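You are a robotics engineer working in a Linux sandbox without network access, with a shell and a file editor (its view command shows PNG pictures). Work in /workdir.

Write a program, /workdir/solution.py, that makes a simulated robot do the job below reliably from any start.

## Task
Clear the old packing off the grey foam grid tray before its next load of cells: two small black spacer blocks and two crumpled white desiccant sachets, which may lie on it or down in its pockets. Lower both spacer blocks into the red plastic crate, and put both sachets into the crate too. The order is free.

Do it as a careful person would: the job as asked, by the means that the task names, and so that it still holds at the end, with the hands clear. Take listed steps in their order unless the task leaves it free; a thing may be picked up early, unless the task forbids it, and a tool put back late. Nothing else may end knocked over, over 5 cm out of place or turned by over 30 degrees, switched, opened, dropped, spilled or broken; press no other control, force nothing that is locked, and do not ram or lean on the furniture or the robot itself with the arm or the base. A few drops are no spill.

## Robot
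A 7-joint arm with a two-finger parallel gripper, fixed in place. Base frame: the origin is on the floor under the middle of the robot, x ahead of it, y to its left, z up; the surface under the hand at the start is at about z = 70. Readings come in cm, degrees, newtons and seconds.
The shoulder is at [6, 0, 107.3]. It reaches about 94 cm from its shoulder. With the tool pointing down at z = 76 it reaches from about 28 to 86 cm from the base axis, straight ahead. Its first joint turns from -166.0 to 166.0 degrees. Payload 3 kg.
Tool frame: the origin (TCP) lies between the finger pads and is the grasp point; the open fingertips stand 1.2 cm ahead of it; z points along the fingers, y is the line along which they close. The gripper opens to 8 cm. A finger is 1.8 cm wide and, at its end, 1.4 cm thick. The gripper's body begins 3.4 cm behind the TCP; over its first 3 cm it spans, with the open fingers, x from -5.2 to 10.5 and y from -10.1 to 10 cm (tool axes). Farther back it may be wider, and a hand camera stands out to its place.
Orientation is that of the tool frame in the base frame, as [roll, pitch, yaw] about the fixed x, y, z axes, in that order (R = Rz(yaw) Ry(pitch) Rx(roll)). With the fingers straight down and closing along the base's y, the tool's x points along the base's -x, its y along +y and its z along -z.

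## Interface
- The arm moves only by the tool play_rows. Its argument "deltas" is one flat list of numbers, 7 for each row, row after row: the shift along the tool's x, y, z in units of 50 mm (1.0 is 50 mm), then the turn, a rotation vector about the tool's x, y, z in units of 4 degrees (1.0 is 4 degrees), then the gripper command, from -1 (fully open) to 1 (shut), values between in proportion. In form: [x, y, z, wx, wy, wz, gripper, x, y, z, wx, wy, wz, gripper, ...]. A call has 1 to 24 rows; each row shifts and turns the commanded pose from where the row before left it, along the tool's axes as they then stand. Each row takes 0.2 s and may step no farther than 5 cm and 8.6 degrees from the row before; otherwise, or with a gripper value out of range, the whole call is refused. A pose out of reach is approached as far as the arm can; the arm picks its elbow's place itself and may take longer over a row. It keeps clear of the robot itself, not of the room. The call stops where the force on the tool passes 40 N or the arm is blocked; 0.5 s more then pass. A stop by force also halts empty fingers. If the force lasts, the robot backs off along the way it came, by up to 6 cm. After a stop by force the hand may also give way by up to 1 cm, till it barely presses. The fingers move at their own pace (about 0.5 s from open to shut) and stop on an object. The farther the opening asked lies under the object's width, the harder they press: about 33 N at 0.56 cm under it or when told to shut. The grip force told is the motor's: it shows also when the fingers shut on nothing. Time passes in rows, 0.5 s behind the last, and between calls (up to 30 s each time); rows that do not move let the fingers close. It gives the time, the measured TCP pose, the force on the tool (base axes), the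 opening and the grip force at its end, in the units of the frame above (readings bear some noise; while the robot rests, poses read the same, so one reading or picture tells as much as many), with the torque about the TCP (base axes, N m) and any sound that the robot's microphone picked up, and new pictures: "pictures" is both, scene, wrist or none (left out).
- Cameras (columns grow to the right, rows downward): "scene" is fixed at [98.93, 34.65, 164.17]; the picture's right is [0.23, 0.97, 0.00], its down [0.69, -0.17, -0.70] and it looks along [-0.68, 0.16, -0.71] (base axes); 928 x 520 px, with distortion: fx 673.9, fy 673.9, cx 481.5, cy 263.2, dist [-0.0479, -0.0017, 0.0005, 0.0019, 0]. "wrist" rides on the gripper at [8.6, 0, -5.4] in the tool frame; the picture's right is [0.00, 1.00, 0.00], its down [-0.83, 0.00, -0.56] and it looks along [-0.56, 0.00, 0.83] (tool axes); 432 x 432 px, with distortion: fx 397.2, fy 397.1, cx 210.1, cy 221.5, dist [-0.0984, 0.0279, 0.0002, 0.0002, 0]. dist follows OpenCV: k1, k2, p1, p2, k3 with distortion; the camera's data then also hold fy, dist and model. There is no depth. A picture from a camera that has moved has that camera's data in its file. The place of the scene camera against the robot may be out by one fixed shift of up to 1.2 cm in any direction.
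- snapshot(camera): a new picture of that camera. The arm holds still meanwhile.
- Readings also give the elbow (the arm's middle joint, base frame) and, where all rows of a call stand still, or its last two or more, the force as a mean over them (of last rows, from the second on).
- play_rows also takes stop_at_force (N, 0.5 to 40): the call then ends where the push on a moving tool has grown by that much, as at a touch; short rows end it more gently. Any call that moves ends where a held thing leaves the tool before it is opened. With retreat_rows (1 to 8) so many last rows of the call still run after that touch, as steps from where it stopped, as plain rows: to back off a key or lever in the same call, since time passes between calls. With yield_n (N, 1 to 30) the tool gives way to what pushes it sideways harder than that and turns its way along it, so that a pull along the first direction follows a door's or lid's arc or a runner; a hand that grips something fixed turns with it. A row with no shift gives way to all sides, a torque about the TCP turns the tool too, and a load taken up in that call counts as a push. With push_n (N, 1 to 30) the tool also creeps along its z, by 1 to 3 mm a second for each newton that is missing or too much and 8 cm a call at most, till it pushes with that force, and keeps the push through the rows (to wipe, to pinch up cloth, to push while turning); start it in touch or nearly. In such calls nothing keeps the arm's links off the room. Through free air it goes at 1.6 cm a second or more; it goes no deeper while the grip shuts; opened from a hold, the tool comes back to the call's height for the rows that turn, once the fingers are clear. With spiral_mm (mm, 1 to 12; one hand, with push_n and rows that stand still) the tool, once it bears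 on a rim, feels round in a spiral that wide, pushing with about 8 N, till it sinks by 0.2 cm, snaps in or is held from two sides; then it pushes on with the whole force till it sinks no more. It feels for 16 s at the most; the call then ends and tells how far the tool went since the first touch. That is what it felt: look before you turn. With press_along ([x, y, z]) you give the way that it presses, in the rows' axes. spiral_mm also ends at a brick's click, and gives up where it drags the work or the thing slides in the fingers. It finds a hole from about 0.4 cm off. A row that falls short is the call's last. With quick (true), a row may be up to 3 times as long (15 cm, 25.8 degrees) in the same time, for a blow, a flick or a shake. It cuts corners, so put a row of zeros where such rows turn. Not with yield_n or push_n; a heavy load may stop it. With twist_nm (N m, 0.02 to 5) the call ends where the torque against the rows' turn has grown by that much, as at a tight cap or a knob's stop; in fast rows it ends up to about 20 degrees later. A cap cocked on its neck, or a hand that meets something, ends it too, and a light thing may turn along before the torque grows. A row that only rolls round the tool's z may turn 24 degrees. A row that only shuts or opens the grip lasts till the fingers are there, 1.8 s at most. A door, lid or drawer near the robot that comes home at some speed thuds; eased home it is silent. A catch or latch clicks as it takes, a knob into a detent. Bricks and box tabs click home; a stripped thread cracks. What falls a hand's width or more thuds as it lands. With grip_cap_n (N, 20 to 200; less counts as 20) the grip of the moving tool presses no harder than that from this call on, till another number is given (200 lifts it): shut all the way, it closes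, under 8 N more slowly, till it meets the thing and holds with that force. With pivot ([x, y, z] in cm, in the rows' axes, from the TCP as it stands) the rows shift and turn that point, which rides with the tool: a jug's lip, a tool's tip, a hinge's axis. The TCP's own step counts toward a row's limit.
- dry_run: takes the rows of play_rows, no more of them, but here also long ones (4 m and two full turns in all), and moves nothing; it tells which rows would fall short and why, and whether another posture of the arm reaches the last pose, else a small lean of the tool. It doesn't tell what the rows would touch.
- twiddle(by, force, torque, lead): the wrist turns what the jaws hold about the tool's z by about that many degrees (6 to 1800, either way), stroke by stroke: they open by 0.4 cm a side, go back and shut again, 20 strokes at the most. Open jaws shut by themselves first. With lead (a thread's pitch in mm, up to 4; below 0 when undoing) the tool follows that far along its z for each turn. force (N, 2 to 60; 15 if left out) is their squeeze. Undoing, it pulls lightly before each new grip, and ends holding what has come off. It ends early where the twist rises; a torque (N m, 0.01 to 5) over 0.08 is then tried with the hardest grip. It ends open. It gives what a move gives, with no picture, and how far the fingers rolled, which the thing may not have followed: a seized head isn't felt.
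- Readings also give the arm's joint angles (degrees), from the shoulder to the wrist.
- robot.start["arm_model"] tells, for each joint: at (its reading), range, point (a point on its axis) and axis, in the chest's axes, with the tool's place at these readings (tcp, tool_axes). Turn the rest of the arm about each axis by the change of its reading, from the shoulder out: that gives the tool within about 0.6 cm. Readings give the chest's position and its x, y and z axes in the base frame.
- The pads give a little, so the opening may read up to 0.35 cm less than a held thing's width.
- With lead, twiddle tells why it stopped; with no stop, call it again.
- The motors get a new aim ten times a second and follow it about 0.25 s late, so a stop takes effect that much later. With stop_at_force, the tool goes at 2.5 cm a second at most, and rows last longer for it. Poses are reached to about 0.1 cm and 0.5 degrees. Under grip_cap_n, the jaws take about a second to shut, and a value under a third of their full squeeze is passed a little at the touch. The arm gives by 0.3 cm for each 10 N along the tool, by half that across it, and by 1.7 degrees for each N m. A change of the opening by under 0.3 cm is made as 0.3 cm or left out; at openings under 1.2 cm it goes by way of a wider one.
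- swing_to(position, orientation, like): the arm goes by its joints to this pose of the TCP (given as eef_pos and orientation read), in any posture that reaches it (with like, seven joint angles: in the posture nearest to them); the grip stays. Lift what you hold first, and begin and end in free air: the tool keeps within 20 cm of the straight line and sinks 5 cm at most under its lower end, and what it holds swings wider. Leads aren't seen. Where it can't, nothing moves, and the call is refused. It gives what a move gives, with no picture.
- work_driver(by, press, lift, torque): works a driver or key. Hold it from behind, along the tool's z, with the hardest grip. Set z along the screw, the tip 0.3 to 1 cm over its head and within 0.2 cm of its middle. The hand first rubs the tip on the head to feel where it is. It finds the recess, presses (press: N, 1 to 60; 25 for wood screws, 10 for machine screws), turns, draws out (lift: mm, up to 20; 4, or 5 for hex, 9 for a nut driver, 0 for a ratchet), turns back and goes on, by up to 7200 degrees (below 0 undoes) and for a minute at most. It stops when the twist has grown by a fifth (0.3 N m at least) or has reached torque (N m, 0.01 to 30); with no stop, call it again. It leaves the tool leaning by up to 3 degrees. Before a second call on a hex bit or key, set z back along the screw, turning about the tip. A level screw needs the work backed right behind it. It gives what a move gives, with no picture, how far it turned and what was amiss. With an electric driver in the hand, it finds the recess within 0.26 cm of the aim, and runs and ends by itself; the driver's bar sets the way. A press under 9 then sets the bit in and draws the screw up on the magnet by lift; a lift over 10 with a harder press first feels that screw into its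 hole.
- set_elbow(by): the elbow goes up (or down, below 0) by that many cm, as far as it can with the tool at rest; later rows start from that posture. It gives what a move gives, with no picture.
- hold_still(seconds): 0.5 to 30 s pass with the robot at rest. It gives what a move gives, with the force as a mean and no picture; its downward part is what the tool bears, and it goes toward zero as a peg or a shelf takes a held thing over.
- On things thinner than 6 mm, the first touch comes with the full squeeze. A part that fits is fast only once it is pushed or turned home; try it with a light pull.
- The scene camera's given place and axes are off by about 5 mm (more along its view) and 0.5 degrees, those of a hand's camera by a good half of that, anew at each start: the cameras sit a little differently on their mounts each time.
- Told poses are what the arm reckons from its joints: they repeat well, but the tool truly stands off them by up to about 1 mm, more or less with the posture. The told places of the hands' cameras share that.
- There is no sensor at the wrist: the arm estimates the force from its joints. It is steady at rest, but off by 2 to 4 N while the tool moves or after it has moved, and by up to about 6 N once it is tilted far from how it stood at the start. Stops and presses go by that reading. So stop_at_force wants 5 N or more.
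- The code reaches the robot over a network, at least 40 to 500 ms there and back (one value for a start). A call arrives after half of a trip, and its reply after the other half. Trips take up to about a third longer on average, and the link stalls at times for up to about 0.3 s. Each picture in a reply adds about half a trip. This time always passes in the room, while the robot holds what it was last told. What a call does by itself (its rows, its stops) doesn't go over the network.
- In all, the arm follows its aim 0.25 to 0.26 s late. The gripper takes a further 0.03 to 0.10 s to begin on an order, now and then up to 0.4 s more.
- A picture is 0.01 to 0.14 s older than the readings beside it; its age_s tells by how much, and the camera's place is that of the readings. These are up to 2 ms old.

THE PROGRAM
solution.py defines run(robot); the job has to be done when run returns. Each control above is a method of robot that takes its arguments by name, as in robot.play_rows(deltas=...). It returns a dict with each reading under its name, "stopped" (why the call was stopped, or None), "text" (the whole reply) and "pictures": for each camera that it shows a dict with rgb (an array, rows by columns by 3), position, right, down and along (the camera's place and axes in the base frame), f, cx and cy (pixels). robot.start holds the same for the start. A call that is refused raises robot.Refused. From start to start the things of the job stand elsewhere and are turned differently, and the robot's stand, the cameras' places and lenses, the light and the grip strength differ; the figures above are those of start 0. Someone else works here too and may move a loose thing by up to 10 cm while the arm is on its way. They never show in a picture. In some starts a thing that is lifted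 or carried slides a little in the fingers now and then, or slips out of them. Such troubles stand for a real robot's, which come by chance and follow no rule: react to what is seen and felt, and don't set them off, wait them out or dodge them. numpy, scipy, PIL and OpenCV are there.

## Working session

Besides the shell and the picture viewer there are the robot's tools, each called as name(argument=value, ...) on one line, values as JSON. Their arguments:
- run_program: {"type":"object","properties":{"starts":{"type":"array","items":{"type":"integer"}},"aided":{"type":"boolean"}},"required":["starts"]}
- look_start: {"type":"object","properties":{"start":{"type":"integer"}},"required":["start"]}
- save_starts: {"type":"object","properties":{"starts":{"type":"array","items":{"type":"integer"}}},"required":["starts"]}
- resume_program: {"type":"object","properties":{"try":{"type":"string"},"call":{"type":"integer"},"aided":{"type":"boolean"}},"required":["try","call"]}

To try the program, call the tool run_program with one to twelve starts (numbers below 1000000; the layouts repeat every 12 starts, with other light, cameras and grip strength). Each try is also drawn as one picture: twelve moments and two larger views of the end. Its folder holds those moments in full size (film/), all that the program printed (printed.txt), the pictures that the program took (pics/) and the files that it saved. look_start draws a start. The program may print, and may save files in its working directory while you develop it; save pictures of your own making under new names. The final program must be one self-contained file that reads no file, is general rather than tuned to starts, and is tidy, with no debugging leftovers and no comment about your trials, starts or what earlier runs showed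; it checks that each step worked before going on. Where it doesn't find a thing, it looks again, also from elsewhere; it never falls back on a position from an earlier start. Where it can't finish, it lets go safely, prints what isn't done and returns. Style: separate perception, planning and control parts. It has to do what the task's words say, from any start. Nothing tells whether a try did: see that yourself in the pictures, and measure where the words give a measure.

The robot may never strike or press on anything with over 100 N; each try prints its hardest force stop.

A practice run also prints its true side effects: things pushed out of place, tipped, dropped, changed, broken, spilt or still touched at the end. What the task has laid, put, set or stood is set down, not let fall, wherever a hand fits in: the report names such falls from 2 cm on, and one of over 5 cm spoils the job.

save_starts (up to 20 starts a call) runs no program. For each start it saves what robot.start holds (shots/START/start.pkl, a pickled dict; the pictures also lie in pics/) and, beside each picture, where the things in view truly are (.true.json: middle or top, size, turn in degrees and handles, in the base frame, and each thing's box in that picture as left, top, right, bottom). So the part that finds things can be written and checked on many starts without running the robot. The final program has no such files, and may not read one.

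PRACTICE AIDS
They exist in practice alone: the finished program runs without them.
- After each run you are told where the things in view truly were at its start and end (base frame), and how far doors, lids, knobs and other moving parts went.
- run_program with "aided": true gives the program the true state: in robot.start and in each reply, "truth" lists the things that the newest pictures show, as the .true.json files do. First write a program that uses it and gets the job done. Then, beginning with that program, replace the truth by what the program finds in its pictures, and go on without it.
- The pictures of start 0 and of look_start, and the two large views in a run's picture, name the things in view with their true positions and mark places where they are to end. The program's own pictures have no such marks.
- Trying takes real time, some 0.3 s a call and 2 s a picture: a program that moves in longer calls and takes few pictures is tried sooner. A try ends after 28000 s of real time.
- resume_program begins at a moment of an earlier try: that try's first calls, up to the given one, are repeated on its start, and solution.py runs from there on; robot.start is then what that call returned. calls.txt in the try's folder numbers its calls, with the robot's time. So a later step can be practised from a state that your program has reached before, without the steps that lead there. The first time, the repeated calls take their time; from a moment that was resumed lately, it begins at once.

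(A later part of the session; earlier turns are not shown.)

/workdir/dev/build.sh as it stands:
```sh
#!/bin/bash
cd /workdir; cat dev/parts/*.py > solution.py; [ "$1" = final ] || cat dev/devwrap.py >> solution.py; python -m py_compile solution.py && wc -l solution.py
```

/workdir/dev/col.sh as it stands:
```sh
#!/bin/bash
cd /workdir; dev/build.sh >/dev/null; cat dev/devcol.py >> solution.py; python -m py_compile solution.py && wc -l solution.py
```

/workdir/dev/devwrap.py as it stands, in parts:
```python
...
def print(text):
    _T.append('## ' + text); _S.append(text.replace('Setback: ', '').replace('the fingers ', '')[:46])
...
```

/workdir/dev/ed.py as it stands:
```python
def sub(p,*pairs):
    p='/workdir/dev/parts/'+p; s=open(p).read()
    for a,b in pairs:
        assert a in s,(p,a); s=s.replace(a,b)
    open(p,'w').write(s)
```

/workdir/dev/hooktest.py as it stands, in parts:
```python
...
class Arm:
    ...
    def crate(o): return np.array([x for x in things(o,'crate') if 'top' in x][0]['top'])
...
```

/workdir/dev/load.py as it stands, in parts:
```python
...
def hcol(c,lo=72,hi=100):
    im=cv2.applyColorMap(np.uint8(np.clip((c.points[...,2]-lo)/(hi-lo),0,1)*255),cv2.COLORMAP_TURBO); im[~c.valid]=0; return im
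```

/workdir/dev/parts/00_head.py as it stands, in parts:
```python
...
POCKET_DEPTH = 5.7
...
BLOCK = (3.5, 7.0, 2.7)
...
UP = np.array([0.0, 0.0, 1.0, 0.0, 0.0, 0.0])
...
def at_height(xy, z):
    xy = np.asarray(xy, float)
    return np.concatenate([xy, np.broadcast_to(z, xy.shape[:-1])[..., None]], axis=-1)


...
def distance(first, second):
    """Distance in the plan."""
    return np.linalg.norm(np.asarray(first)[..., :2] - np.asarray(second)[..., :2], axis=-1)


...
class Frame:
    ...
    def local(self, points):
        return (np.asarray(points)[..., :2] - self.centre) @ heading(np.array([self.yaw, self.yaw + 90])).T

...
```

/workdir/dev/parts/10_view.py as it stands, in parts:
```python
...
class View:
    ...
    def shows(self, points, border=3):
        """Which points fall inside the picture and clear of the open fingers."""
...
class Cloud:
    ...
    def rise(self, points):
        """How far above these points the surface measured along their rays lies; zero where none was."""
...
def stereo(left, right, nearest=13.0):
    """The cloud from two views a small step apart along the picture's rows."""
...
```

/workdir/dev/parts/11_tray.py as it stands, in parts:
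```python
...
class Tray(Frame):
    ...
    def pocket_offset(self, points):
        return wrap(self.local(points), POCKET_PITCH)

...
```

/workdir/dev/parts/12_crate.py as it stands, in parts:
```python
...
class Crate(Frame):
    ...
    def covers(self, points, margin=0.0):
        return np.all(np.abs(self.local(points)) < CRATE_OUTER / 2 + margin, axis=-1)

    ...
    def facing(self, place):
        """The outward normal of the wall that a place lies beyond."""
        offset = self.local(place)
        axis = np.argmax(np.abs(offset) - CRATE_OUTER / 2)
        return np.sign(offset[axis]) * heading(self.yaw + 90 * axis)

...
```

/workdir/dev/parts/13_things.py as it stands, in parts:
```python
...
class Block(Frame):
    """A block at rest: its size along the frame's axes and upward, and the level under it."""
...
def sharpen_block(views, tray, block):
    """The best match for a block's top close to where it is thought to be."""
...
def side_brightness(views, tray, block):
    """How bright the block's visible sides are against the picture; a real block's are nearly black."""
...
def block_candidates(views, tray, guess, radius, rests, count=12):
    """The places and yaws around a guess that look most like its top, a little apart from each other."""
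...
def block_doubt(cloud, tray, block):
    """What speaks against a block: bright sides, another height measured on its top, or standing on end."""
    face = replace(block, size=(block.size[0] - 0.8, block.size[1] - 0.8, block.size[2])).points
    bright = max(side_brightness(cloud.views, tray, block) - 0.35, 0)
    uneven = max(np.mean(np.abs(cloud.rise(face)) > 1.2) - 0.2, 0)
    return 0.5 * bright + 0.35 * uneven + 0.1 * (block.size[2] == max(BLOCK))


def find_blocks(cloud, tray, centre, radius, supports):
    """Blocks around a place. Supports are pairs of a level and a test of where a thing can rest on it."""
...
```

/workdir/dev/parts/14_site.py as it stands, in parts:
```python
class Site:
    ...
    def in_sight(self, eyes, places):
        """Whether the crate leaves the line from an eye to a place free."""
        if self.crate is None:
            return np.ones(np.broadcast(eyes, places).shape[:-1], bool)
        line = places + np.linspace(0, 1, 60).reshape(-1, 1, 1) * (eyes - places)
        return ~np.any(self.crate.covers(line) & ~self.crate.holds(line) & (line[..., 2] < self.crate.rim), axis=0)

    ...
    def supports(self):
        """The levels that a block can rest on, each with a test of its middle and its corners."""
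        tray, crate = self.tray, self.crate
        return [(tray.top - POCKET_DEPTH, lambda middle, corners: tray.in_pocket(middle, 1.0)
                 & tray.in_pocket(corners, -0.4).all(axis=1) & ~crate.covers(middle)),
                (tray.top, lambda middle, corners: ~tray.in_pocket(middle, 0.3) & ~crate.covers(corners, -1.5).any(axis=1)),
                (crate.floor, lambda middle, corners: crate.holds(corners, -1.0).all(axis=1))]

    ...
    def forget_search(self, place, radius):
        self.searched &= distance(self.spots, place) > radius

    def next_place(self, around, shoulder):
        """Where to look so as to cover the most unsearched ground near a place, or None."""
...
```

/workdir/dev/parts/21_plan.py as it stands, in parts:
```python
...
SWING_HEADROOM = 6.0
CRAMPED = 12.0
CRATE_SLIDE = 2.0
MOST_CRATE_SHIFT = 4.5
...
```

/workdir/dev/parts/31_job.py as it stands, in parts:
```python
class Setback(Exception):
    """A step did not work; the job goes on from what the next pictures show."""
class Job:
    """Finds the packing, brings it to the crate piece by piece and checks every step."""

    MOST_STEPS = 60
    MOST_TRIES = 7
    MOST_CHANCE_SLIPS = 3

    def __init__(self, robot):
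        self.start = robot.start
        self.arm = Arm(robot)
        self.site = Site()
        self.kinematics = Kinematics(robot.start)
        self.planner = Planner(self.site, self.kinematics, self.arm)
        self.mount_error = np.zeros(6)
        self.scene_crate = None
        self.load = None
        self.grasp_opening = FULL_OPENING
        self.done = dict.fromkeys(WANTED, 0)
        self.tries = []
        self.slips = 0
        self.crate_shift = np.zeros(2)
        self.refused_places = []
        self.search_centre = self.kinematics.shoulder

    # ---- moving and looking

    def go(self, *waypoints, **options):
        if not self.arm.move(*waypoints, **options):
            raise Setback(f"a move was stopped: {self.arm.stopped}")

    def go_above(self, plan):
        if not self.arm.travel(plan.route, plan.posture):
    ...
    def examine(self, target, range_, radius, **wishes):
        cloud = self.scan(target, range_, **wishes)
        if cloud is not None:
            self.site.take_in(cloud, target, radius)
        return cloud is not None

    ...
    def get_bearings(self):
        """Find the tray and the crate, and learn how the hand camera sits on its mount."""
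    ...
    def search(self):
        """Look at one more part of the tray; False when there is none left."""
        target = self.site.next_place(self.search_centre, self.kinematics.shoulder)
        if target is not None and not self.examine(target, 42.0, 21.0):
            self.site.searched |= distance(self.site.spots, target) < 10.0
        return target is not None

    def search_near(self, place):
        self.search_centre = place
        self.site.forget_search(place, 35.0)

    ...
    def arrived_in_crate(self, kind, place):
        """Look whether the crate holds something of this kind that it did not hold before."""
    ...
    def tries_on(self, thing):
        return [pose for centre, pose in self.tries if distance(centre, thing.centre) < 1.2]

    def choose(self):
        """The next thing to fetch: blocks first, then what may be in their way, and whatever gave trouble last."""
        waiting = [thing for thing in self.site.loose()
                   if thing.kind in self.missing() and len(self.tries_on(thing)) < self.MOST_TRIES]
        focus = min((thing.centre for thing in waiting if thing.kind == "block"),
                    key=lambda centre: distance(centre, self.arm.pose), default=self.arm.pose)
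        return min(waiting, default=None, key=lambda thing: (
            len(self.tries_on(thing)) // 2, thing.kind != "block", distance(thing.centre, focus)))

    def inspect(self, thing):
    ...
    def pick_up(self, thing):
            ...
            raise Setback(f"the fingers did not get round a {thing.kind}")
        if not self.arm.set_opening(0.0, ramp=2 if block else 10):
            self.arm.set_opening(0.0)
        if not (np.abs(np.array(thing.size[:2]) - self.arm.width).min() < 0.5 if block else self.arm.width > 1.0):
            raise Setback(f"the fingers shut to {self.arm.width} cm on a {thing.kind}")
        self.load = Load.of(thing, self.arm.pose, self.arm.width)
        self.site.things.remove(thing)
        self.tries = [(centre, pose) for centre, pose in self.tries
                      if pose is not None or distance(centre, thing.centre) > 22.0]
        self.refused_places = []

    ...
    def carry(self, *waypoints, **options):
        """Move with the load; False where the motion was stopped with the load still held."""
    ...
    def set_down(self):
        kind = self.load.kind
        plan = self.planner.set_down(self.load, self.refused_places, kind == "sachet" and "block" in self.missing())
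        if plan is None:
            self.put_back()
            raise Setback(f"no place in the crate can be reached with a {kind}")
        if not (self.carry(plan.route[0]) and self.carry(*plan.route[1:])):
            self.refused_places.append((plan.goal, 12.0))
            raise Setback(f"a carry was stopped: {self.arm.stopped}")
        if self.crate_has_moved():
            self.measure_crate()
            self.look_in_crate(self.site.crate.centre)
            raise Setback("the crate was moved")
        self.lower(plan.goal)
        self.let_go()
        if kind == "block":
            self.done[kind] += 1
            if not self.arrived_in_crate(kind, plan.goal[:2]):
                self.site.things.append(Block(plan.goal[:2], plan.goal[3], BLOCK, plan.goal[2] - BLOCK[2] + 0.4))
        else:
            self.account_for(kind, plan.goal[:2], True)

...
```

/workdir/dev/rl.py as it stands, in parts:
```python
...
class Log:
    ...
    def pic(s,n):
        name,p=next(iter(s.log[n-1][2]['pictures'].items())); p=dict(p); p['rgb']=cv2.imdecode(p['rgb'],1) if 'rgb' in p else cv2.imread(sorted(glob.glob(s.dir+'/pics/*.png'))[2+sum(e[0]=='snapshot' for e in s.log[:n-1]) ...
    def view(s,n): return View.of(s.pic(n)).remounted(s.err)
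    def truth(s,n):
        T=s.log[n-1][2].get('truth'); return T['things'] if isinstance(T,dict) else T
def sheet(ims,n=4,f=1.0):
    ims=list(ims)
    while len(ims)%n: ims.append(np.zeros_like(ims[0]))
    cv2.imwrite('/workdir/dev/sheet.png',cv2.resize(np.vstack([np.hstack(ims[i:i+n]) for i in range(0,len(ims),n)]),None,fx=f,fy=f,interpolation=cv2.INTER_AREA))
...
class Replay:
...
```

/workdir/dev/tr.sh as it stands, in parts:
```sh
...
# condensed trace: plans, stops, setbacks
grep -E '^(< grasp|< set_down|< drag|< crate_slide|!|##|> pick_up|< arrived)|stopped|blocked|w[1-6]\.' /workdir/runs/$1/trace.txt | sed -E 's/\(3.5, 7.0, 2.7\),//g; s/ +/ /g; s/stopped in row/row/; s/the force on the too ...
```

View /workdir/dev/sheet.png

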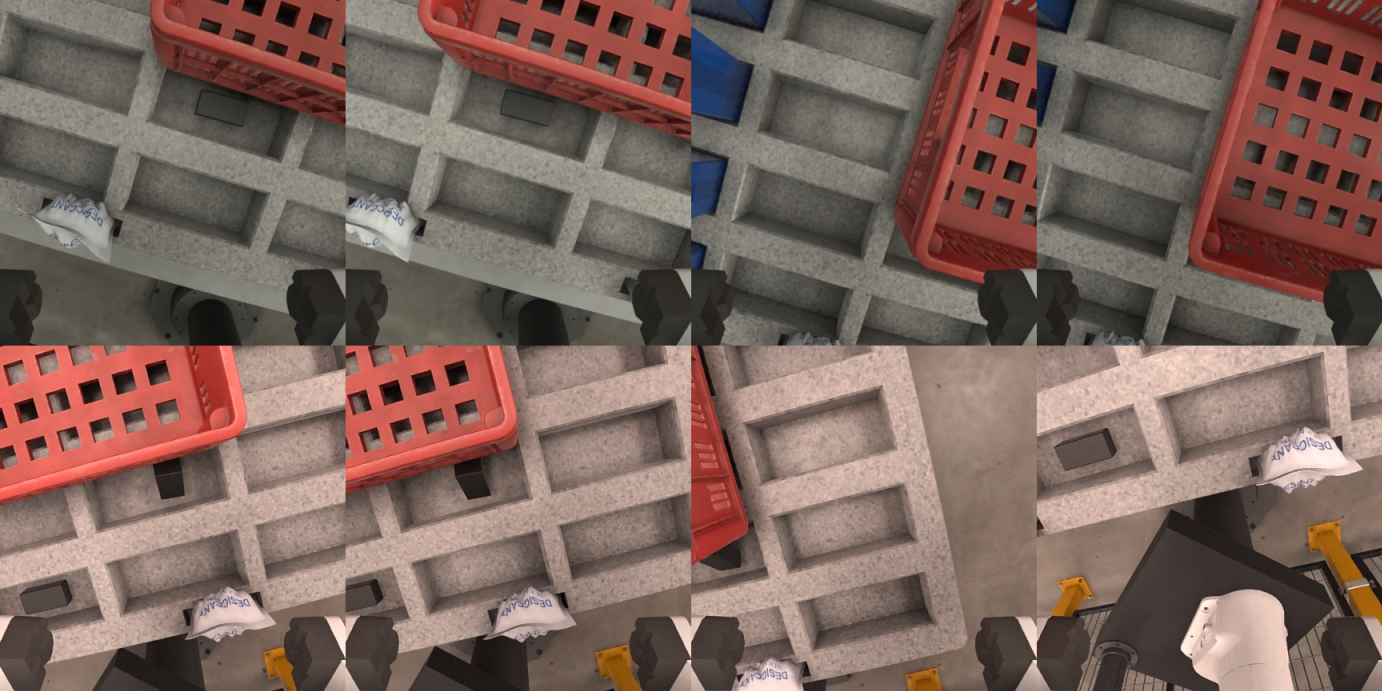

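```bash
cd /workdir; cat dev/load.py; cat > dev/t39.py <<'EOF'
exec(open('/workdir/dev/rl.py').read())
R=Replay('040_start12',57); j=Job(R)
try: j.get_bearings()
except End as e: print(e)
L=R.L; site=j.site
cloud=stereo(L.view(74),L.view(76))
t=np.array([28.3,69.8])
print(site.crate.local(t),site.tray.pocket_offset(t))
for base,rests in site.supports()[:1]:
    for peak in block_candidates(cloud.views,site.tray,Block(t,0,BLOCK,base),5,rests)[:3]:
        m=sharpen_block(cloud.views,site.tray,peak)
        print(peak.centre,peak.yaw,round(peak.score,2),round(block_doubt(cloud,site.tray,peak),2),m.centre,m.yaw,round(m.score,2),round(block_doubt(cloud,site.tray,m),2),side_brightness(cloud.views,site.tray,m))
print([(b.centre,b.score) for b in find_blocks(cloud,site.tray,t,21,site.supports())])
p=at_height(t[None],site.tray.top+2)
print([(site.crate.local(v.position),v.position[2],v.shows(p,border=30),site.in_sight(v.position,p)) for v in cloud.views])
EOF
python dev/t39.py; sed -n 1,121p dev/parts/10_view.py | grep -n "def \|^class"
```

```text
import glob,pickle,sys
for f in sorted(glob.glob('/workdir/dev/parts/*.py')): exec(compile(open(f).read(),f,'exec'))
def data(i,run='013'):
    L=pickle.load(open(f'/workdir/runs/{run}_start{i}/log.pkl','rb')); L['by']={e['tag']:e for e in L['log']}; return L
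def vw(L,t): return View.of(L['by'][t]['pic'])
def hcol(c,lo=72,hi=100):
    im=cv2.applyColorMap(np.uint8(np.clip((c.points[...,2]-lo)/(hi-lo),0,1)*255),cv2.COLORMAP_TURBO); im[~c.valid]=0; return im
[-17.1   9.9] [0.8 0. ]
[28.2 69.4] 45.0 0.58 0.23 [28.3 69.5] 47.75 0.72 0.23 0.4
[]
[(array([-21.2,  16.3]), np.float64(120.76833), array([ True]), array([ True])), (array([-19.4,  10.8]), np.float64(120.818234), array([ True]), array([ True]))]
4:class View:
12:    def of(cls, picture):
18:    def remounted(self, error):
23:    def project(self, points):
32:    def on_level(self, pixels, z):
40:    def sample(self, points, image=None):
46:    def shows(self, points, border=3):
55:    def grey(self, blur=0.6):
58:    def brightness(self):
64:class Cloud:
72:    def colours(self):
75:    def rise(self, points):
84:def likeness(first, second, window=(7, 7)):
86:    def covariance(a, b):
93:def stereo(left, right, nearest=13.0):
```

```bash
cd /workdir; sed -n 62,121p dev/parts/10_view.py; cat >> dev/t39.py <<'EOF'
m=sharpen_block(cloud.views,site.tray,Block(np.array([28.3,69.5]),47,BLOCK,site.tray.top-POCKET_DEPTH))
face=replace(m,size=(2.7,6.2,2.7)).points
print(np.round(cloud.rise(face).reshape(11,-1)[::2,::2],1))
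sheet([cloud.views[0].rgb[...,::-1],hcol(cloud,72,84)],2,1.3)
EOF
python dev/t39.py | tail -6
```

```text
@dataclass(eq=False)
class Cloud:
    """Points measured by stereo, laid out as the picture of a rectified view, and the two views taken."""
    points: np.ndarray
    valid: np.ndarray
    rectified: View
    views: tuple

    @property
    def colours(self):
        return self.rectified.rgb

    def rise(self, points):
        """How far above these points the surface measured along their rays lies; zero where none was."""
        pixels = np.round(self.rectified.project(points)).astype(int)
        inside = np.clip(pixels, 0, np.array(self.valid.shape[::-1]) - 1)
        column, row = inside.T
        measured = self.valid[row, column] & np.all(pixels == inside, axis=1)
        return measured * (self.points[row, column, 2] - points[:, 2])


def likeness(first, second, window=(7, 7)):
    """The correlation of two pictures around each pixel, kept low where they are plain."""
    def covariance(a, b):
        return cv2.blur(a * b, window) - cv2.blur(a, window) * cv2.blur(b, window)

    first, second = first.astype(float), second.astype(float)
    return covariance(first, second) / np.sqrt((covariance(first, first) + 1) * (covariance(second, second) + 1))


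def stereo(left, right, nearest=13.0):
    """The cloud from two views a small step apart along the picture's rows."""
    base = right.position - left.position
    across = base / np.linalg.norm(base)
    down = np.cross(left.axes[:, 2], across)
    down /= np.linalg.norm(down)
    focal, (height, width) = left.lens[0], left.rgb.shape[:2]
    reach = focal * np.linalg.norm(base)
    span = 16 * int(np.ceil(reach / nearest / 16))
    column, row = np.meshgrid(np.arange(-span, width) - width / 2, np.arange(height) - height / 2)
    rays = (column[..., None] * across + row[..., None] * down) / focal + np.cross(across, down)
    first, second = (view.sample(view.position + rays, cv2.GaussianBlur(view.rgb, (0, 0), 0.6)) for view in (left, right))
    matcher = cv2.StereoSGBM_create(0, span, 5, P1=300, P2=2400, disp12MaxDiff=1, preFilterCap=31,
                                    uniquenessRatio=8, speckleWindowSize=120, speckleRange=1,
                                    mode=cv2.STEREO_SGBM_MODE_HH)
    gain = 1.0
    for _ in range(2):
        disparity = matcher.compute(first, cv2.convertScaleAbs(second, alpha=gain))[:, span:] / 16.0
        points = left.position + rays[:, span:] * (reach / np.maximum(disparity, 1.0))[..., None]
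        greys = [view.sample(points, view.grey()) + 1 for view in (left, right)]
        valid = (disparity > 1) & (points[..., 2] > TABLE_HEIGHT - 10) & left.shows(points) & right.shows(points)
        valid &= likeness(*greys) > 0.35
        if valid.any():
            gain = float(np.median((greys[0] / greys[1])[valid]))
    rectified = View(first[:, span:].astype(np.float32), left.position, np.column_stack([across, down, np.cross(across, down)]),
                     (focal, focal, width / 2, height / 2, *np.zeros(5)))
    return Cloud(points, valid, rectified, (left, right))


[[-1.8 -2.4 -2.6 -2.3 -2.6 -3.3 -3.6 -2.9 -2.9 -3.1 -3.7 -3.8 -3.3]
 [-1.7 -1.9 -0.  -2.3 -2.5 -2.8 -3.2 -2.9 -0.  -3.  -1.8 -2.  -0.6]
 [-1.7 -1.8 -2.1 -2.1 -2.  -2.7 -2.9 -2.7 -2.9 -2.8 -2.8 -1.7 -0.6]
 [-1.4 -1.8 -0.  -0.  -2.2 -2.4 -2.9 -2.8 -2.4 -2.2 -2.  -0.7 -0.6]
 [-2.2 -0.  -0.  -3.5 -2.1 -2.2 -2.4 -2.6 -2.  -2.5 -1.  -0.9 -0.8]
 [-2.  -1.7 -1.8 -2.1 -2.2 -2.  -2.3 -2.6 -2.3 -1.9 -1.  -2.3 -0.9]]
```

View /workdir/dev/sheet.png

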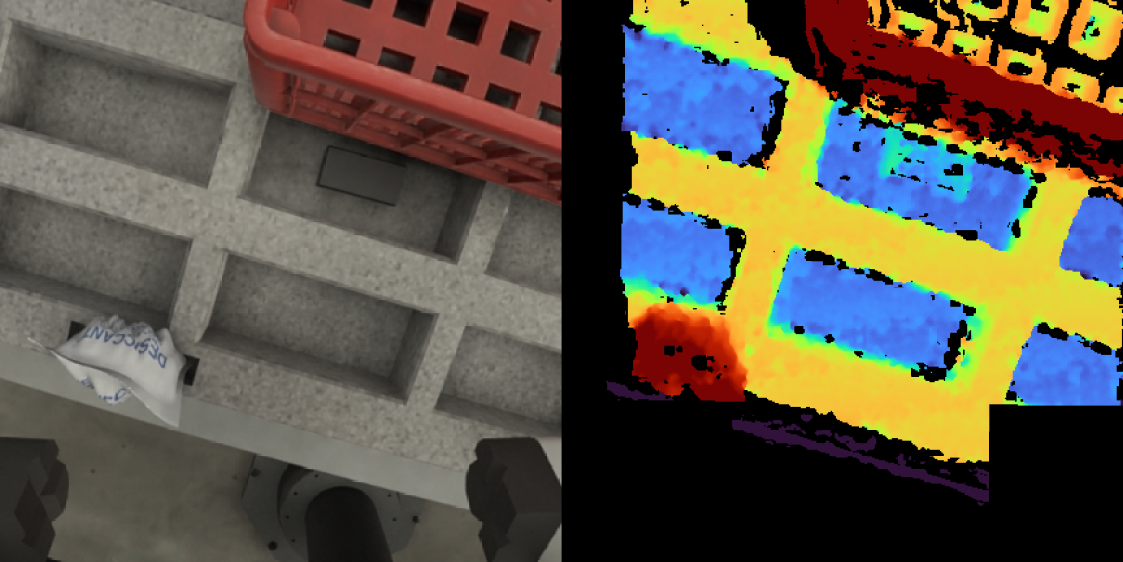

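```bash
cd /workdir; cat > dev/t40.py <<'EOF'
import glob,re,numpy as np
n=0; out=[]
for f in sorted(glob.glob('/workdir/runs/0[2-9]*_start*/trace.txt')):
    t=open(f).read().split('\n')
    if not any('calibrate_camera' in l for l in t): continue
    n+=1; crate=None; 
    for i,l in enumerate(t):
        m=re.search(r'measure_crate = None \[\s*([-\d.]+)\s+([-\d.]+)\s*\] ([-\d.]+)',l)
        if m: crate=[float(x) for x in m.groups()]
        m=re.search(r'## Setback: a (\w+) slipped',l)
        if m:
            k=i
            while k>0 and not ('left the tool' in t[k] or 'DROP' in t[k] or t[k].startswith('> set_down')): k-=1
            if 'DROP' in t[k] or any('DROP' in x for x in t[k-3:k+3]): continue
            if t[k].startswith('> set_down'):
                while not re.search(r' w0\.[0-3]',t[k]) and k<i: k+=1
            p=re.search(r'\[([-\d.]+), ([-\d.]+), ([-\d.]+)\]',t[k])
            if not p: continue
            p=np.array(p.groups(),float); a=np.radians(crate[2]); d=p[:2]-crate[:2]
            u,v=d@[np.cos(a),np.sin(a)],d@[-np.sin(a),np.cos(a)]
            out.append((m.group(1),f.split('/')[3][:3]+'_'+f.split('start')[1].split('/')[0],round(-abs(u)),round(v),round(p[2])))
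print(n,'runs')
for k in ('block','sachet'): print(k,sorted([o[2:] for o in out if o[0]==k]))
EOF
python dev/t40.py
```

```text
100 runs
block [(-31, -32, 88), (-31, 8, 88), (-31, 8, 89), (-31, 9, 101), (-31, 10, 90), (-30, -32, 90), (-30, -32, 101), (-30, -31, 89), (-30, -31, 95), (-30, -31, 96), (-30, -31, 99), (-30, -31, 101), (-30, -31, 101), (-30, 10, 88), (-30, 10, 89), (-30, 10, 90), (-30, 10, 90), (-30, 10, 92), (-30, 10, 93), (-30, 10, 93), (-30, 10, 95), (-30, 10, 98), (-30, 10, 101), (-29, -33, 92), (-23, -26, 103), (-22, -13, 92), (-22, -11, 90), (-22, 6, 102), (-22, 12, 89), (-21, 12, 93), (-7, -8, 103), (-7, -7, 94), (-7, -7, 101), (-7, -7, 101), (-7, -7, 101), (-7, -6, 103), (-7, 7, 85), (-7, 7, 92), (-5, 2, 103), (-5, 3, 89), (-2, -12, 92), (-2, -12, 102), (-2, -11, 101)]
sachet [(-21, 20, 108), (-11, 12, 104), (-4, 4, 104)]
```

```bash
cd /workdir; python - <<'EOF'
import sys; sys.path.insert(0,'dev')
from ed import sub
sub('31_job.py',
('MOST_STEPS = 60','MOST_STEPS = 90'),
('''        self.search_centre = self.kinematics.shoulder
''','''        self.search_centre = self.kinematics.shoulder
        self.second_azimuth = None
'''),
('''        """Look at one more part of the tray; False when there is none left."""
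        target = self.site.next_place(self.search_centre, self.kinematics.shoulder)
        if target is not None and not self.examine(target, 42.0, 21.0):
            self.site.searched |= distance(self.site.spots, target) < 10.0
        return target is not None

    def search_near(self, place):
        self.search_centre = place
''','''        """Look at one more part of the tray, and then at all of it again from nearer and from another side."""
        target = self.site.next_place(self.search_centre, self.kinematics.shoulder)
        if target is None:
            if self.second_azimuth is not None:
                return False
            self.second_azimuth = self.arm.pose[3] + 90
            self.site.forget_search(self.search_centre, np.inf)
        elif not self.examine(target, 42.0 if self.second_azimuth is None else 33.0, 21.0, azimuth=self.second_azimuth):
            self.site.searched |= distance(self.site.spots, target) < 10.0
        return True

    def search_near(self, place):
        self.search_centre, self.second_azimuth = place, None
'''),
('''        self.refused_places = []

    def drag''','''        self.refused_places = []
        if self.site.crate.covers(thing.centre, CRAMPED):
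            self.lift_from_under_rim()

    def lift_from_under_rim(self):
        """Lift the load out of its pocket and away from the crate, whose rim overhangs."""
        out = self.arm.pose + UP * (POCKET_DEPTH + 0.5)
        self.carry(out, out + np.r_[3.0 * self.site.crate.facing(out), 2.0, 0, 0, 0], step=2.0)

    def drag'''),
('''            self.refused_places.append((plan.goal, 12.0))
            raise Setback(f"a carry was stopped: {self.arm.stopped}")
''','''            if not self.arm.stopped:
                self.load = replace(self.load, shape=self.load.shape + [0, 0, 2.5])
                raise Setback(f"a {kind} slid in the fingers")
            self.refused_places.append((plan.goal, 12.0))
            raise Setback(f"a carry was stopped: {self.arm.stopped}")
'''))
EOF
sed -n '/def pick_up/,/def drag/p' dev/parts/31_job.py | wc -l
```

```text
43
```

```bash
cd /workdir; cp -r dev/parts dev/bak/parts_041; dev/col.sh
```

```text
1675 solution.py
```

run_program(starts=[12,15,19,20,22,36], aided=true)

```text
start 12: the program ran to its end; ended at 347 s after 185 calls; force stops 0; side effects: none; picture: runs/041_start12/film.png
truly, at the start (base frame, cm): spacer block middle [19.0, 60.7, 75.7], turned 45.0 degrees; reject crate top [47.4, 75.0, 81.3], turned 135.0 degrees; spacer block middle [48.5, 31.2, 75.7], turned 45.0 degrees; desiccant sachet middle [32.7, 37.9, 82.2], turned 45.0 degrees; desiccant sachet middle [4.3, 65.9, 82.9], turned 45.0 degrees
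truly, at the end (base frame, cm): spacer block middle [47.3, 65.2, 82.6], turned -135.0 degrees; reject crate top [47.2, 75.1, 81.3], turned 135.0 degrees; spacer block middle [41.9, 74.0, 82.6], turned 39.0 degrees; desiccant sachet middle [44.4, 66.9, 88.3], turned 134.0 degrees; desiccant sachet middle [40.2, 76.4, 89.0], turned 140.0 degrees; reject crate middle [47.2, 75.1, 88.6], turned 135.0 degrees; foam grid tray middle [49.8, 91.6, 75.0], turned 45.0 degrees
1x a block was moved; 1x drag[-29.8  14.6]y-0z77; 1x a block slipped out of the fingers; 1x Done: both spacer blocks and both sachets are

start 15: the program ran to its end; ended at 481 s after 245 calls; force stops 0; side effects: none; picture: runs/041_start15/film.png
truly, at the start (base frame, cm): spacer block middle [21.3, 56.6, 75.7], turned 45.0 degrees; reject crate top [49.7, 70.8, 81.3], turned 135.0 degrees; spacer block middle [50.7, 27.1, 75.7], turned 45.0 degrees; desiccant sachet middle [34.9, 33.8, 82.2], turned 45.0 degrees; desiccant sachet middle [6.6, 61.8, 82.9], turned 45.0 degrees
truly, at the end (base frame, cm): spacer block middle [50.1, 61.9, 82.6], turned -135.0 degrees; reject crate top [49.9, 71.3, 81.3], turned 135.0 degrees; spacer block middle [42.7, 70.5, 82.6], turned 44.0 degrees; desiccant sachet middle [45.8, 65.5, 85.7], turned -49.0 degrees; desiccant sachet middle [54.8, 67.2, 85.2], turned 159.0 degrees; reject crate middle [49.9, 71.3, 88.6], turned 135.0 degrees
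1x DROP [-18.2  10.8]; 1x a block slipped out of the fingers; 1x drag[-19.    7.4]y4z77NONE; 1x slide[1.4 1.4]; 1x drag[-21.2   7. ]y4z77; 1x slide[-1.4 -1.4]; 1x Done: both spacer blocks and both sachets are

start 19: the program ran to its end; ended at 571 s after 264 calls; force stops 0; side effects: none; picture: runs/041_start19/film.png
truly, at the start (base frame, cm): spacer block middle [36.7, 43.7, 75.7], turned 45.0 degrees; reject crate top [65.1, 58.0, 81.3], turned 135.0 degrees; spacer block middle [66.2, 14.3, 75.7], turned 45.0 degrees; desiccant sachet middle [50.3, 20.9, 82.2], turned 45.0 degrees; desiccant sachet middle [22.0, 48.9, 82.9], turned 45.0 degrees
truly, at the end (base frame, cm): spacer block middle [64.6, 48.4, 82.6], turned 46.0 degrees; reject crate top [65.1, 58.8, 81.3], turned 135.0 degrees; spacer block middle [55.4, 58.5, 83.0], turned -35.0 degrees; desiccant sachet middle [64.8, 56.0, 85.6], turned 137.0 degrees; desiccant sachet middle [55.6, 66.9, 84.6], turned 43.0 degrees; reject crate middle [65.1, 58.8, 88.6], turned 135.0 degrees; foam grid tray middle [67.4, 74.8, 75.0], turned 45.0 degrees
1x a block was moved; 1x drag[-29.4 -34.6]y-2z77; 1x DROP [-16.9 -11.2]; 1x a block slipped out of the fingers; 1x drag[-18.8 -16.1]y-0z78NONE; 1x slide[1.4 1.4]; 1x drag[-21.4 -16.2]y-2z78; 1x slide[-1.4 -1.4]; 1x Done: both spacer blocks and both sachets are

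start 20: the program ran to its end; ended at 430 s after 199 calls; force stops 0; side effects: none; picture: runs/041_start20/film.png
truly, at the start (base frame, cm): spacer block middle [22.5, 36.7, 75.7], turned 45.0 degrees; reject crate top [50.9, 50.9, 81.3], turned 135.0 degrees; spacer block middle [52.0, 7.2, 75.7], turned 45.0 degrees; desiccant sachet middle [36.2, 13.8, 82.2], turned 45.0 degrees; desiccant sachet middle [7.9, 41.8, 82.9], turned 45.0 degrees
truly, at the end (base frame, cm): spacer block middle [41.5, 50.7, 82.6], turned 45.0 degrees; reject crate top [50.8, 51.0, 81.3], turned 135.0 degrees; spacer block middle [58.1, 41.0, 83.0], turned 48.0 degrees; desiccant sachet middle [57.4, 55.2, 85.6], turned -38.0 degrees; desiccant sachet middle [43.9, 60.3, 86.3], turned 54.0 degrees; reject crate middle [50.8, 51.0, 88.6], turned 135.0 degrees; foam grid tray middle [53.3, 67.6, 75.0], turned 45.0 degrees
1x a block was moved; 1x drag[-29.8 -26.3]y-1z77; 1x DROP [-17.2 -14.6]; 1x a block slipped out of the fingers; 1x Done: both spacer blocks and both sachets are

start 22: the program ran to its end; ended at 373 s after 180 calls; force stops 0; side effects: none; picture: runs/041_start22/film.png
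truly, at the start (base frame, cm): spacer block middle [29.6, 36.0, 75.7], turned 45.0 degrees; spacer block middle [59.1, 6.5, 75.7], turned 45.0 degrees; desiccant sachet middle [43.3, 13.1, 82.2], turned 45.0 degrees; desiccant sachet middle [15.0, 41.1, 82.9], turned 45.0 degrees
truly, at the end (base frame, cm): spacer block middle [48.3, 50.0, 82.6], turned 45.0 degrees; reject crate top [57.9, 50.3, 81.3], turned 135.0 degrees; spacer block middle [67.9, 43.1, 82.6], turned -46.0 degrees; desiccant sachet middle [56.2, 41.5, 85.6], turned 143.0 degrees; desiccant sachet middle [51.3, 59.2, 86.3], turned 52.0 degrees; reject crate middle [57.9, 50.3, 88.6], turned 135.0 degrees
2x a block slipped out of the fingers; 1x Done: both spacer blocks and both sachets are

start 36: the program ran to its end; ended at 525 s after 274 calls; force stops 0; side effects: sachet was dropped, not set down; desiccant sachet was let fall 6 cm into its place; picture: runs/041_start36/film.png
truly, at the start (base frame, cm): spacer block middle [19.0, 60.7, 75.7], turned 45.0 degrees; reject crate top [47.4, 74.9, 81.3], turned 135.0 degrees; spacer block middle [48.5, 31.2, 75.7], turned 45.0 degrees; desiccant sachet middle [32.7, 37.9, 82.2], turned 45.0 degrees; desiccant sachet middle [4.4, 65.9, 82.9], turned 45.0 degrees
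truly, at the end (base frame, cm): spacer block middle [47.7, 65.3, 85.3], turned -136.0 degrees; reject crate top [47.7, 75.5, 81.3], turned 135.0 degrees; spacer block middle [47.8, 65.6, 82.6], turned -136.0 degrees; desiccant sachet middle [54.6, 71.3, 83.8], turned 145.0 degrees; desiccant sachet middle [41.2, 78.8, 86.3], turned 149.0 degrees; reject crate middle [47.7, 75.5, 88.6], turned 135.0 degrees; foam grid tray middle [49.8, 91.6, 75.0], turned 45.0 degrees
1x DROP [-18.2  10.6]; 1x a block slipped out of the fingers; 1x drag[-18.1  10.6]y-16z77NONE; 1x slide[1.4 1.4]; 1x drag[-20.2  10.7]y-17z77; 1x drag[-20.8  10.3]y-16z77; 1x slide[-1.4 -1.4]; 1x Done: both spacer blocks and both sachets are
```

```bash
cd /workdir; awk '/^> pick_up\(Sachet/{p=1} p' runs/041_start36/trace.txt | grep -E 'set_down =|stop_at_force.: (6|16)|take_in|grasp|n6  ' | sed -E 's/\(3.5, 7.0, 2.7\),//g; s/stopped in row/row/; s/the force on the tool changed.*/TOUCH/; s/\{.stop_at_force.: /{/; s/ +/ /g' | cut -c1-170; cat > dev/t38.py <<'EOF'
exec(open('/workdir/dev/rl.py').read())
L=Log('041_start36')
ims=[]
for n,(name,k,o) in enumerate(L.log,1):
    if name=='snapshot' and n>232:
        T=L.truth(n); print(n,k['camera'],o['eef_pos'],[(t.get('centre'),t.get('yaw')) for t in T if 'sachet' in t['name']])
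        if k['camera']=='wrist': ims.append(L.pic(n)['rgb'][...,::-1])
sheet([ims[i] for i in (-7,-6,-2,-1)],4,0.75)
EOF
python dev/t38.py
```

```text
< take_in = None [Sachet([ 4.6 65.9],125,top 87.0),Block([49. 66.7],44,81.3,0.68),Block([26.9 69. ],28,74.4,0.70),Sachet([32.8 37.4],135,top 86.0)] clutter 0
< grasp = Plan([ 4.6 65.9 82.8 125.3 0. 0. ],8.0,z 104.6) 
< set_down = Plan([ 49.2 66.9 86.3 224.7 -3. 0. ],8.0,z 102.4) 
< set_down = Plan([ 42.1 77.6 87.9 224.7 -24. 0. ],8.0,z 108.7) 
 182 t338.1 n15 {16} [42.17, 77.64, 91.35] [-136. -24.] w4.0 F[-0.4, 0.7, 2.7] 
 183 t341.5 n22 {6} [42.09, 77.57, 88.09] [-135. -24.] w4.0 F[-0.3, -0.7, 2.6] row 13: TOUCH
 184 t343.4 n6 [42.08, 77.56, 88.11] [-135. -24.] w7.96 F[-0.4, -0.8, 3.0] 
< take_in = None [Block([49. 66.7],44,81.3,0.78),Sachet([43.6 78.9],-135,top 90.7),Block([26.9 69. ],28,74.4,0.70),Sachet([32.8 37.4],135,top 86.0)] clutter 0
< take_in = None [Sachet([32.5 37.7],137,top 85.8),Block([49. 66.7],44,81.3,0.78),Sachet([43.6 78.9],-135,top 90.7),Block([26.9 69. ],28,74.4,0.70)] clutter 0
< grasp = Plan([ 32.6 37.8 82. -43.2 0. 0. ],8.0,z 104.6) 
< set_down = Plan([ 49.2 66.9 86.3 224.7 -3. 0. ],8.0,z 102.4) 
< set_down = Plan([ 46.9 75.9 93.9 224.7 -24. 0. ],8.0,z 107.1) 
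 209 t397.5 n7 {16} [46.85, 75.88, 97.5] [-135. -24.] w4.25 F[0.0, 0.5, 2.5] 
 210 t403.0 n24 {6} [46.92, 75.85, 90.33] [-135. -24.] w4.21 F[1.0, 0.0, 2.9] 
 211 t404.6 n14 {6} [46.98, 75.86, 89.96] [-135. -24.] w4.21 F[1.3, -0.3, 1.4] row 4: TOUCH
 212 t406.6 n6 [46.89, 75.87, 90.0] [-135. -24.] w7.99 F[0.4, -1.1, 2.8] 
< take_in = None [Block([48.9 66.8],45,81.3,0.68),Sachet([42.3 80.1],57,top 90.7),Sachet([53. 71.2],56,top 87.6),Block([26.9 69. ],28,74.4,0.70)] clutter 0
< take_in = None [Block([26.3 68.7],42,74.4,0.73),Block([48.9 66.8],45,81.3,0.68),Sachet([42.3 80.1],57,top 90.7),Sachet([53. 71.2],56,top 87.6)] clutter 0
< grasp = Plan([25.8 68.3 76.9 41.5 0. 0. ],8.0,z 104.6) 
 232 t446.0 n6 [23.67, 66.21, 85.0] [42. 0.] w6.95 F[1.8, 0.6, -0.8] 
< set_down = Plan([ 49.2 66.9 86.6 224.7 -3. 0. ],8.0,z 102.7) 
 237 t463.0 n14 {16} [49.23, 66.91, 88.25] [-135. -3.] w6.95 F[0.3, 0.1, 2.8] 
 238 t466.4 n24 {6} [49.22, 66.88, 86.4] [-135. -3.] w6.95 F[2.2, 0.5, 3.0] row 13: TOUCH
 239 t468.3 n6 [49.18, 66.89, 86.3] [-135. -3.] w7.96 F[0.2, 0.9, 1.9] 
 240 t470.2 n6 [49.2, 66.97, 100.07] [-135. -3.] w7.96 F[0.6, 0.0, 0.4] 
< take_in = None [Block([48.7 66.2],44,81.3,0.55),Sachet([42.7 79.8],53,top 90.4),Sachet([55.1 72.8],59,top 87.5)] clutter 0
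< take_in = None [Block([49. 65.7],44,81.3,0.54),Sachet([42.4 80.1],53,top 90.5),Sachet([52.8 70.7],49,top 87.9)] clutter 0
< take_in = None [Block([50.1 67.1],44,81.3,0.53),Sachet([42.5 80. ],54,top 90.7),Sachet([54.7 72.6],69,top 87.5)] clutter 0
 261 t512.6 n6 [37.45, 65.03, 95.53] [135. -0.] w7.99 F[1.6, 0.7, 2.0] 
< take_in = None [Block([47.7 64.4],44,81.3,0.58),Sachet([41.3 78.9],55,top 90.1),Sachet([53.7 71.7],51,top 88.0)] clutter 0Traceback (most recent call last):
  File "/workdir/dev/t38.py", line 6, in <module>
    T=L.truth(n); print(n,k['camera'],o['eef_pos'],[(t.get('centre'),t.get('yaw')) for t in T if 'sachet' in t['name']])
                                      ~^^^^^^^^^^^
KeyError: 'eef_pos'
```

View /workdir/dev/sheet.png

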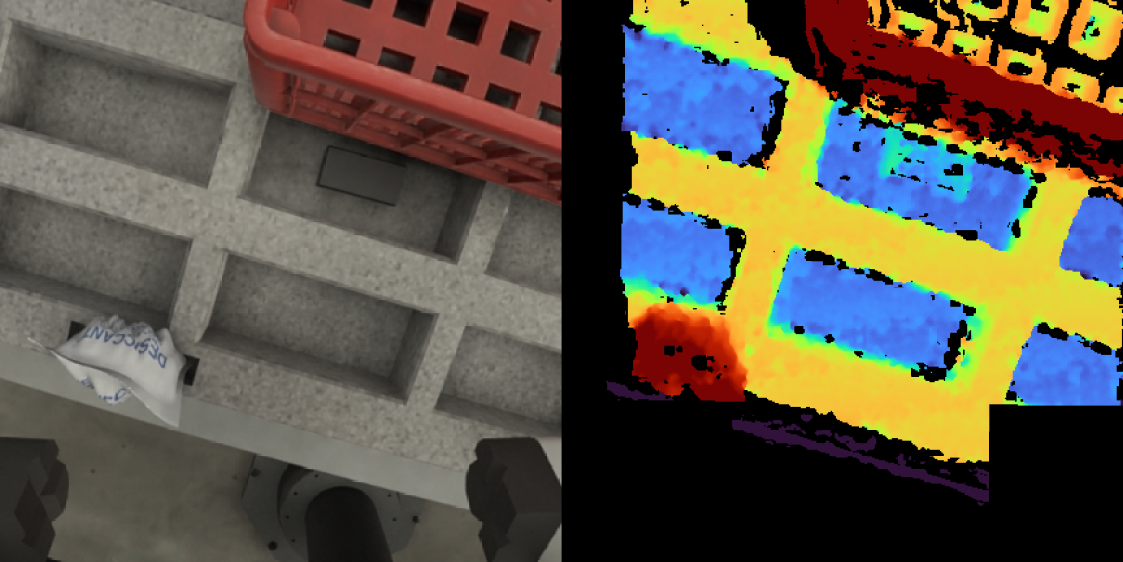

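```bash
cd /workdir; python - <<'EOF'
import sys; sys.path.insert(0,'dev')
from ed import sub
sub('31_job.py',
('''        """The next thing to fetch: blocks first, then what may be in their way, and whatever gave trouble last."""
''','''        """The next thing to fetch: the blocks first, unless one gives trouble and a sachet may be in its way."""
'''),
('''        focus = min((thing.centre for thing in waiting if thing.kind == "block"),
                    key=lambda centre: distance(centre, self.arm.pose), default=self.arm.pose)
        return min(waiting, default=None, key=lambda thing: (
            len(self.tries_on(thing)) // 2, thing.kind != "block", distance(thing.centre, focus)))
''','''        by_blocks = [thing for thing in waiting if any(
            other.kind == "block" and distance(other.centre, thing.centre) < HAND_ROOM
            and (other is thing or len(self.tries_on(other)) >= 2) for other in waiting)]
        return min(by_blocks or waiting, default=None, key=lambda thing: (
            len(self.tries_on(thing)) // 2, thing.kind != "block", distance(thing.centre, self.arm.pose)))
'''),
('distance(centre, thing.centre) > 22.0]','distance(centre, thing.centre) > HAND_ROOM]'))
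sub('21_plan.py',('CRAMPED = 12.0\n','HAND_ROOM = 19.0\nCRAMPED = 12.0\n'))
EOF
cat > dev/t41.py <<'EOF'
import glob,re,numpy as np,collections,sys
res=collections.defaultdict(list)
for f in sorted(glob.glob('/workdir/runs/0[3-9]*_start*/trace.txt')):
    if int(f.split('/')[3][:3])<int(sys.argv[1]): continue
    t=open(f).read().split('\n'); s=int(f.split('start')[1].split('/')[0]); z=[]; res_=False
    for i,l in enumerate(t):
        if l.startswith('> arrived_in_crate(sachet'):
            k=i
            while k>0 and 'stop_at_force' not in t[k]: k-=1
            if i-k<6:
                z.append(float(re.search(r', ([-\d.]+)\]',t[k]).group(1)))
                j=k
                while not t[j].startswith('> set_down'): j-=1
                if t[j+2].startswith('< set_down'): res_=True
    if z: res[s%12].append('/'.join(f'{x:.0f}' for x in z)+'*'*res_)
for k in sorted(res): print(k,' '.join(res[k]))
EOF
python dev/t41.py 31
```

```text
0 86/90 87/87* 88/90* 86/91* 87/90 88/90 88/90*
1 85/86 86/86*
2 89/87 86/87*
3 88/87* 86/87 86/89 86/88
4 86/87 86/87*
5 86/87 86/86
6 86/86 87/86 86/87*
7 88/87 87/92 86/88
8 86/86 85/86* 86/86
9 86/88 88/88* 86/88
10 87/86* 85/87* 85/86* 86/85
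11 87/85 86/87* 85/86
```

```bash
cd /workdir; cat dev/t10.py; python dev/t10.py "(0,1,2,3)" "(0,3,7,9)"
```

```text
exec(open('/workdir/dev/load.py').read())
import json,time,types
np.set_printoptions(precision=1,suppress=True,linewidth=200)
for i in eval(sys.argv[2]):
    st=pickle.load(open(f'shots/{i}/start.pkl','rb')); T=json.load(open(f'shots/{i}/pics/000_scene.true.json'))['things']
    B=[t for t in T if 'block' in t['name']]; S=[t for t in T if 'sachet' in t['name']]; C=[t for t in T if 'top' in t][0]
    yaw=B[0]['yaw']; v=heading(yaw+90); B.sort(key=lambda t:t['centre'][:2]@v); S.sort(key=lambda t:t['centre'][:2]@v)
    site=Site(); site.tray=Tray(np.array(B[0]['centre'][:2]),yaw,80.1); site.crate=Crate(np.array(C['top'][:2]),yaw,80.1)
    def sach(c,yaw,top):
        g=combinations(np.arange(-5.5,5.6,.2),np.arange(-3.7,3.8,.2)); g=g[np.abs(g[:,0])/5.7+np.abs(g[:,1])/5.5<1.02]
        return Sachet(np.array(c),yaw,at_height(Frame(np.array(c),yaw).world(g),top-1.4*np.abs(g[:,1])),None,80.1)
    site.things=[Block(np.array(t['centre'][:2]),yaw,BLOCK,74.4) for t in B]+[sach(t['centre'][:2],yaw+90,t['foot_top_z'][1]-.5) for t in S]
    K=Kinematics(st); arm=types.SimpleNamespace(pose=reading_to_pose(st,0),joints=np.array(st['joint angles'])); P=Planner(site,K,arm)
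    def goto(p):
        arm.pose=p.goal.copy()
    out=[]; tm=0
    for th in [list(site.things)[k] for k in eval(sys.argv[1])][:] if not (order:=0) else []:
        p=P.view(at_height(th.centre,th.top-2),26,azimuth=yaw,slant=12,base=4); goto(p)
        t0=time.time(); g=P.grasp(th,[]); tm=max(tm,time.time()-t0); goto(g); site.things.remove(th); sh=Load.of(th,g.goal,4)
        t0=time.time(); d=P.set_down(sh,[],th.kind=='sachet' and any(t.kind=='block' for t in site.loose())); tm=max(tm,time.time()-t0)
        if d is None: out.append('NONE'); continue
        goto(d); turn=d.goal[3]-g.goal[3]
        out.append(f"{th.kind[0]}{site.crate.local(d.goal)}z{d.goal[2]:.1f} l{d.goal[4]:.0f} p{Obstacles(site,site.things).lowest(d.goal[None],hand_shape(8,sh))[0]-d.goal[2]:.1f} d{P.deepest(d.goal)[2]:.1f}|")
        site.things.append(replace(th,centre=d.goal[:2],yaw=th.yaw+turn,base=81.3) if th.kind=='block' else sach(d.goal[:2],th.yaw+turn,th.top+3.4))
        arm.pose[2]=101
        p=P.view(at_height(site.crate.centre,81.3),40,slant=5,base=5.5); goto(p)
    print(i,' '.join(out),round(tm,1))
0 b[-6.8 -6.8]z83.8 l0 p0.0 d82.8| b[-5.3  3.4]z84.1 l-9 p0.0 d83.3| s[-6.  -2.3]z88.7 l-6 p0.0 d82.9| s[ 1.5 -6.9]z91.0 l24 p0.0 d87.7| 0.9
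3 b[-6.8 -6.8]z83.8 l0 p0.0 d82.8| b[-6.8  5.7]z83.8 l0 p0.0 d82.8| s[ 2.1 -6.8]z87.3 l-18 p0.0 d85.7| s[-6.7 -1.1]z88.8 l0 p0.0 d82.8| 0.9
7 b[-6.8  6.8]z83.8 l0 p0.0 d82.8| b[-6.8 -6.8]z83.8 l0 p0.0 d82.8| s[ 1.1 -6.9]z87.1 l18 p0.0 d85.5| s[-6.8 -0. ]z88.1 l0 p0.0 d82.8| 0.9
9 b[-6.8 -6.8]z83.8 l0 p0.0 d82.8| b[-6.8  4.6]z83.8 l0 p0.0 d82.8| s[-6.5 -1.1]z87.7 l0 p0.0 d82.8| s[ 3.1 -6.9]z88.9 l24 p0.0 d87.4| 0.9
```

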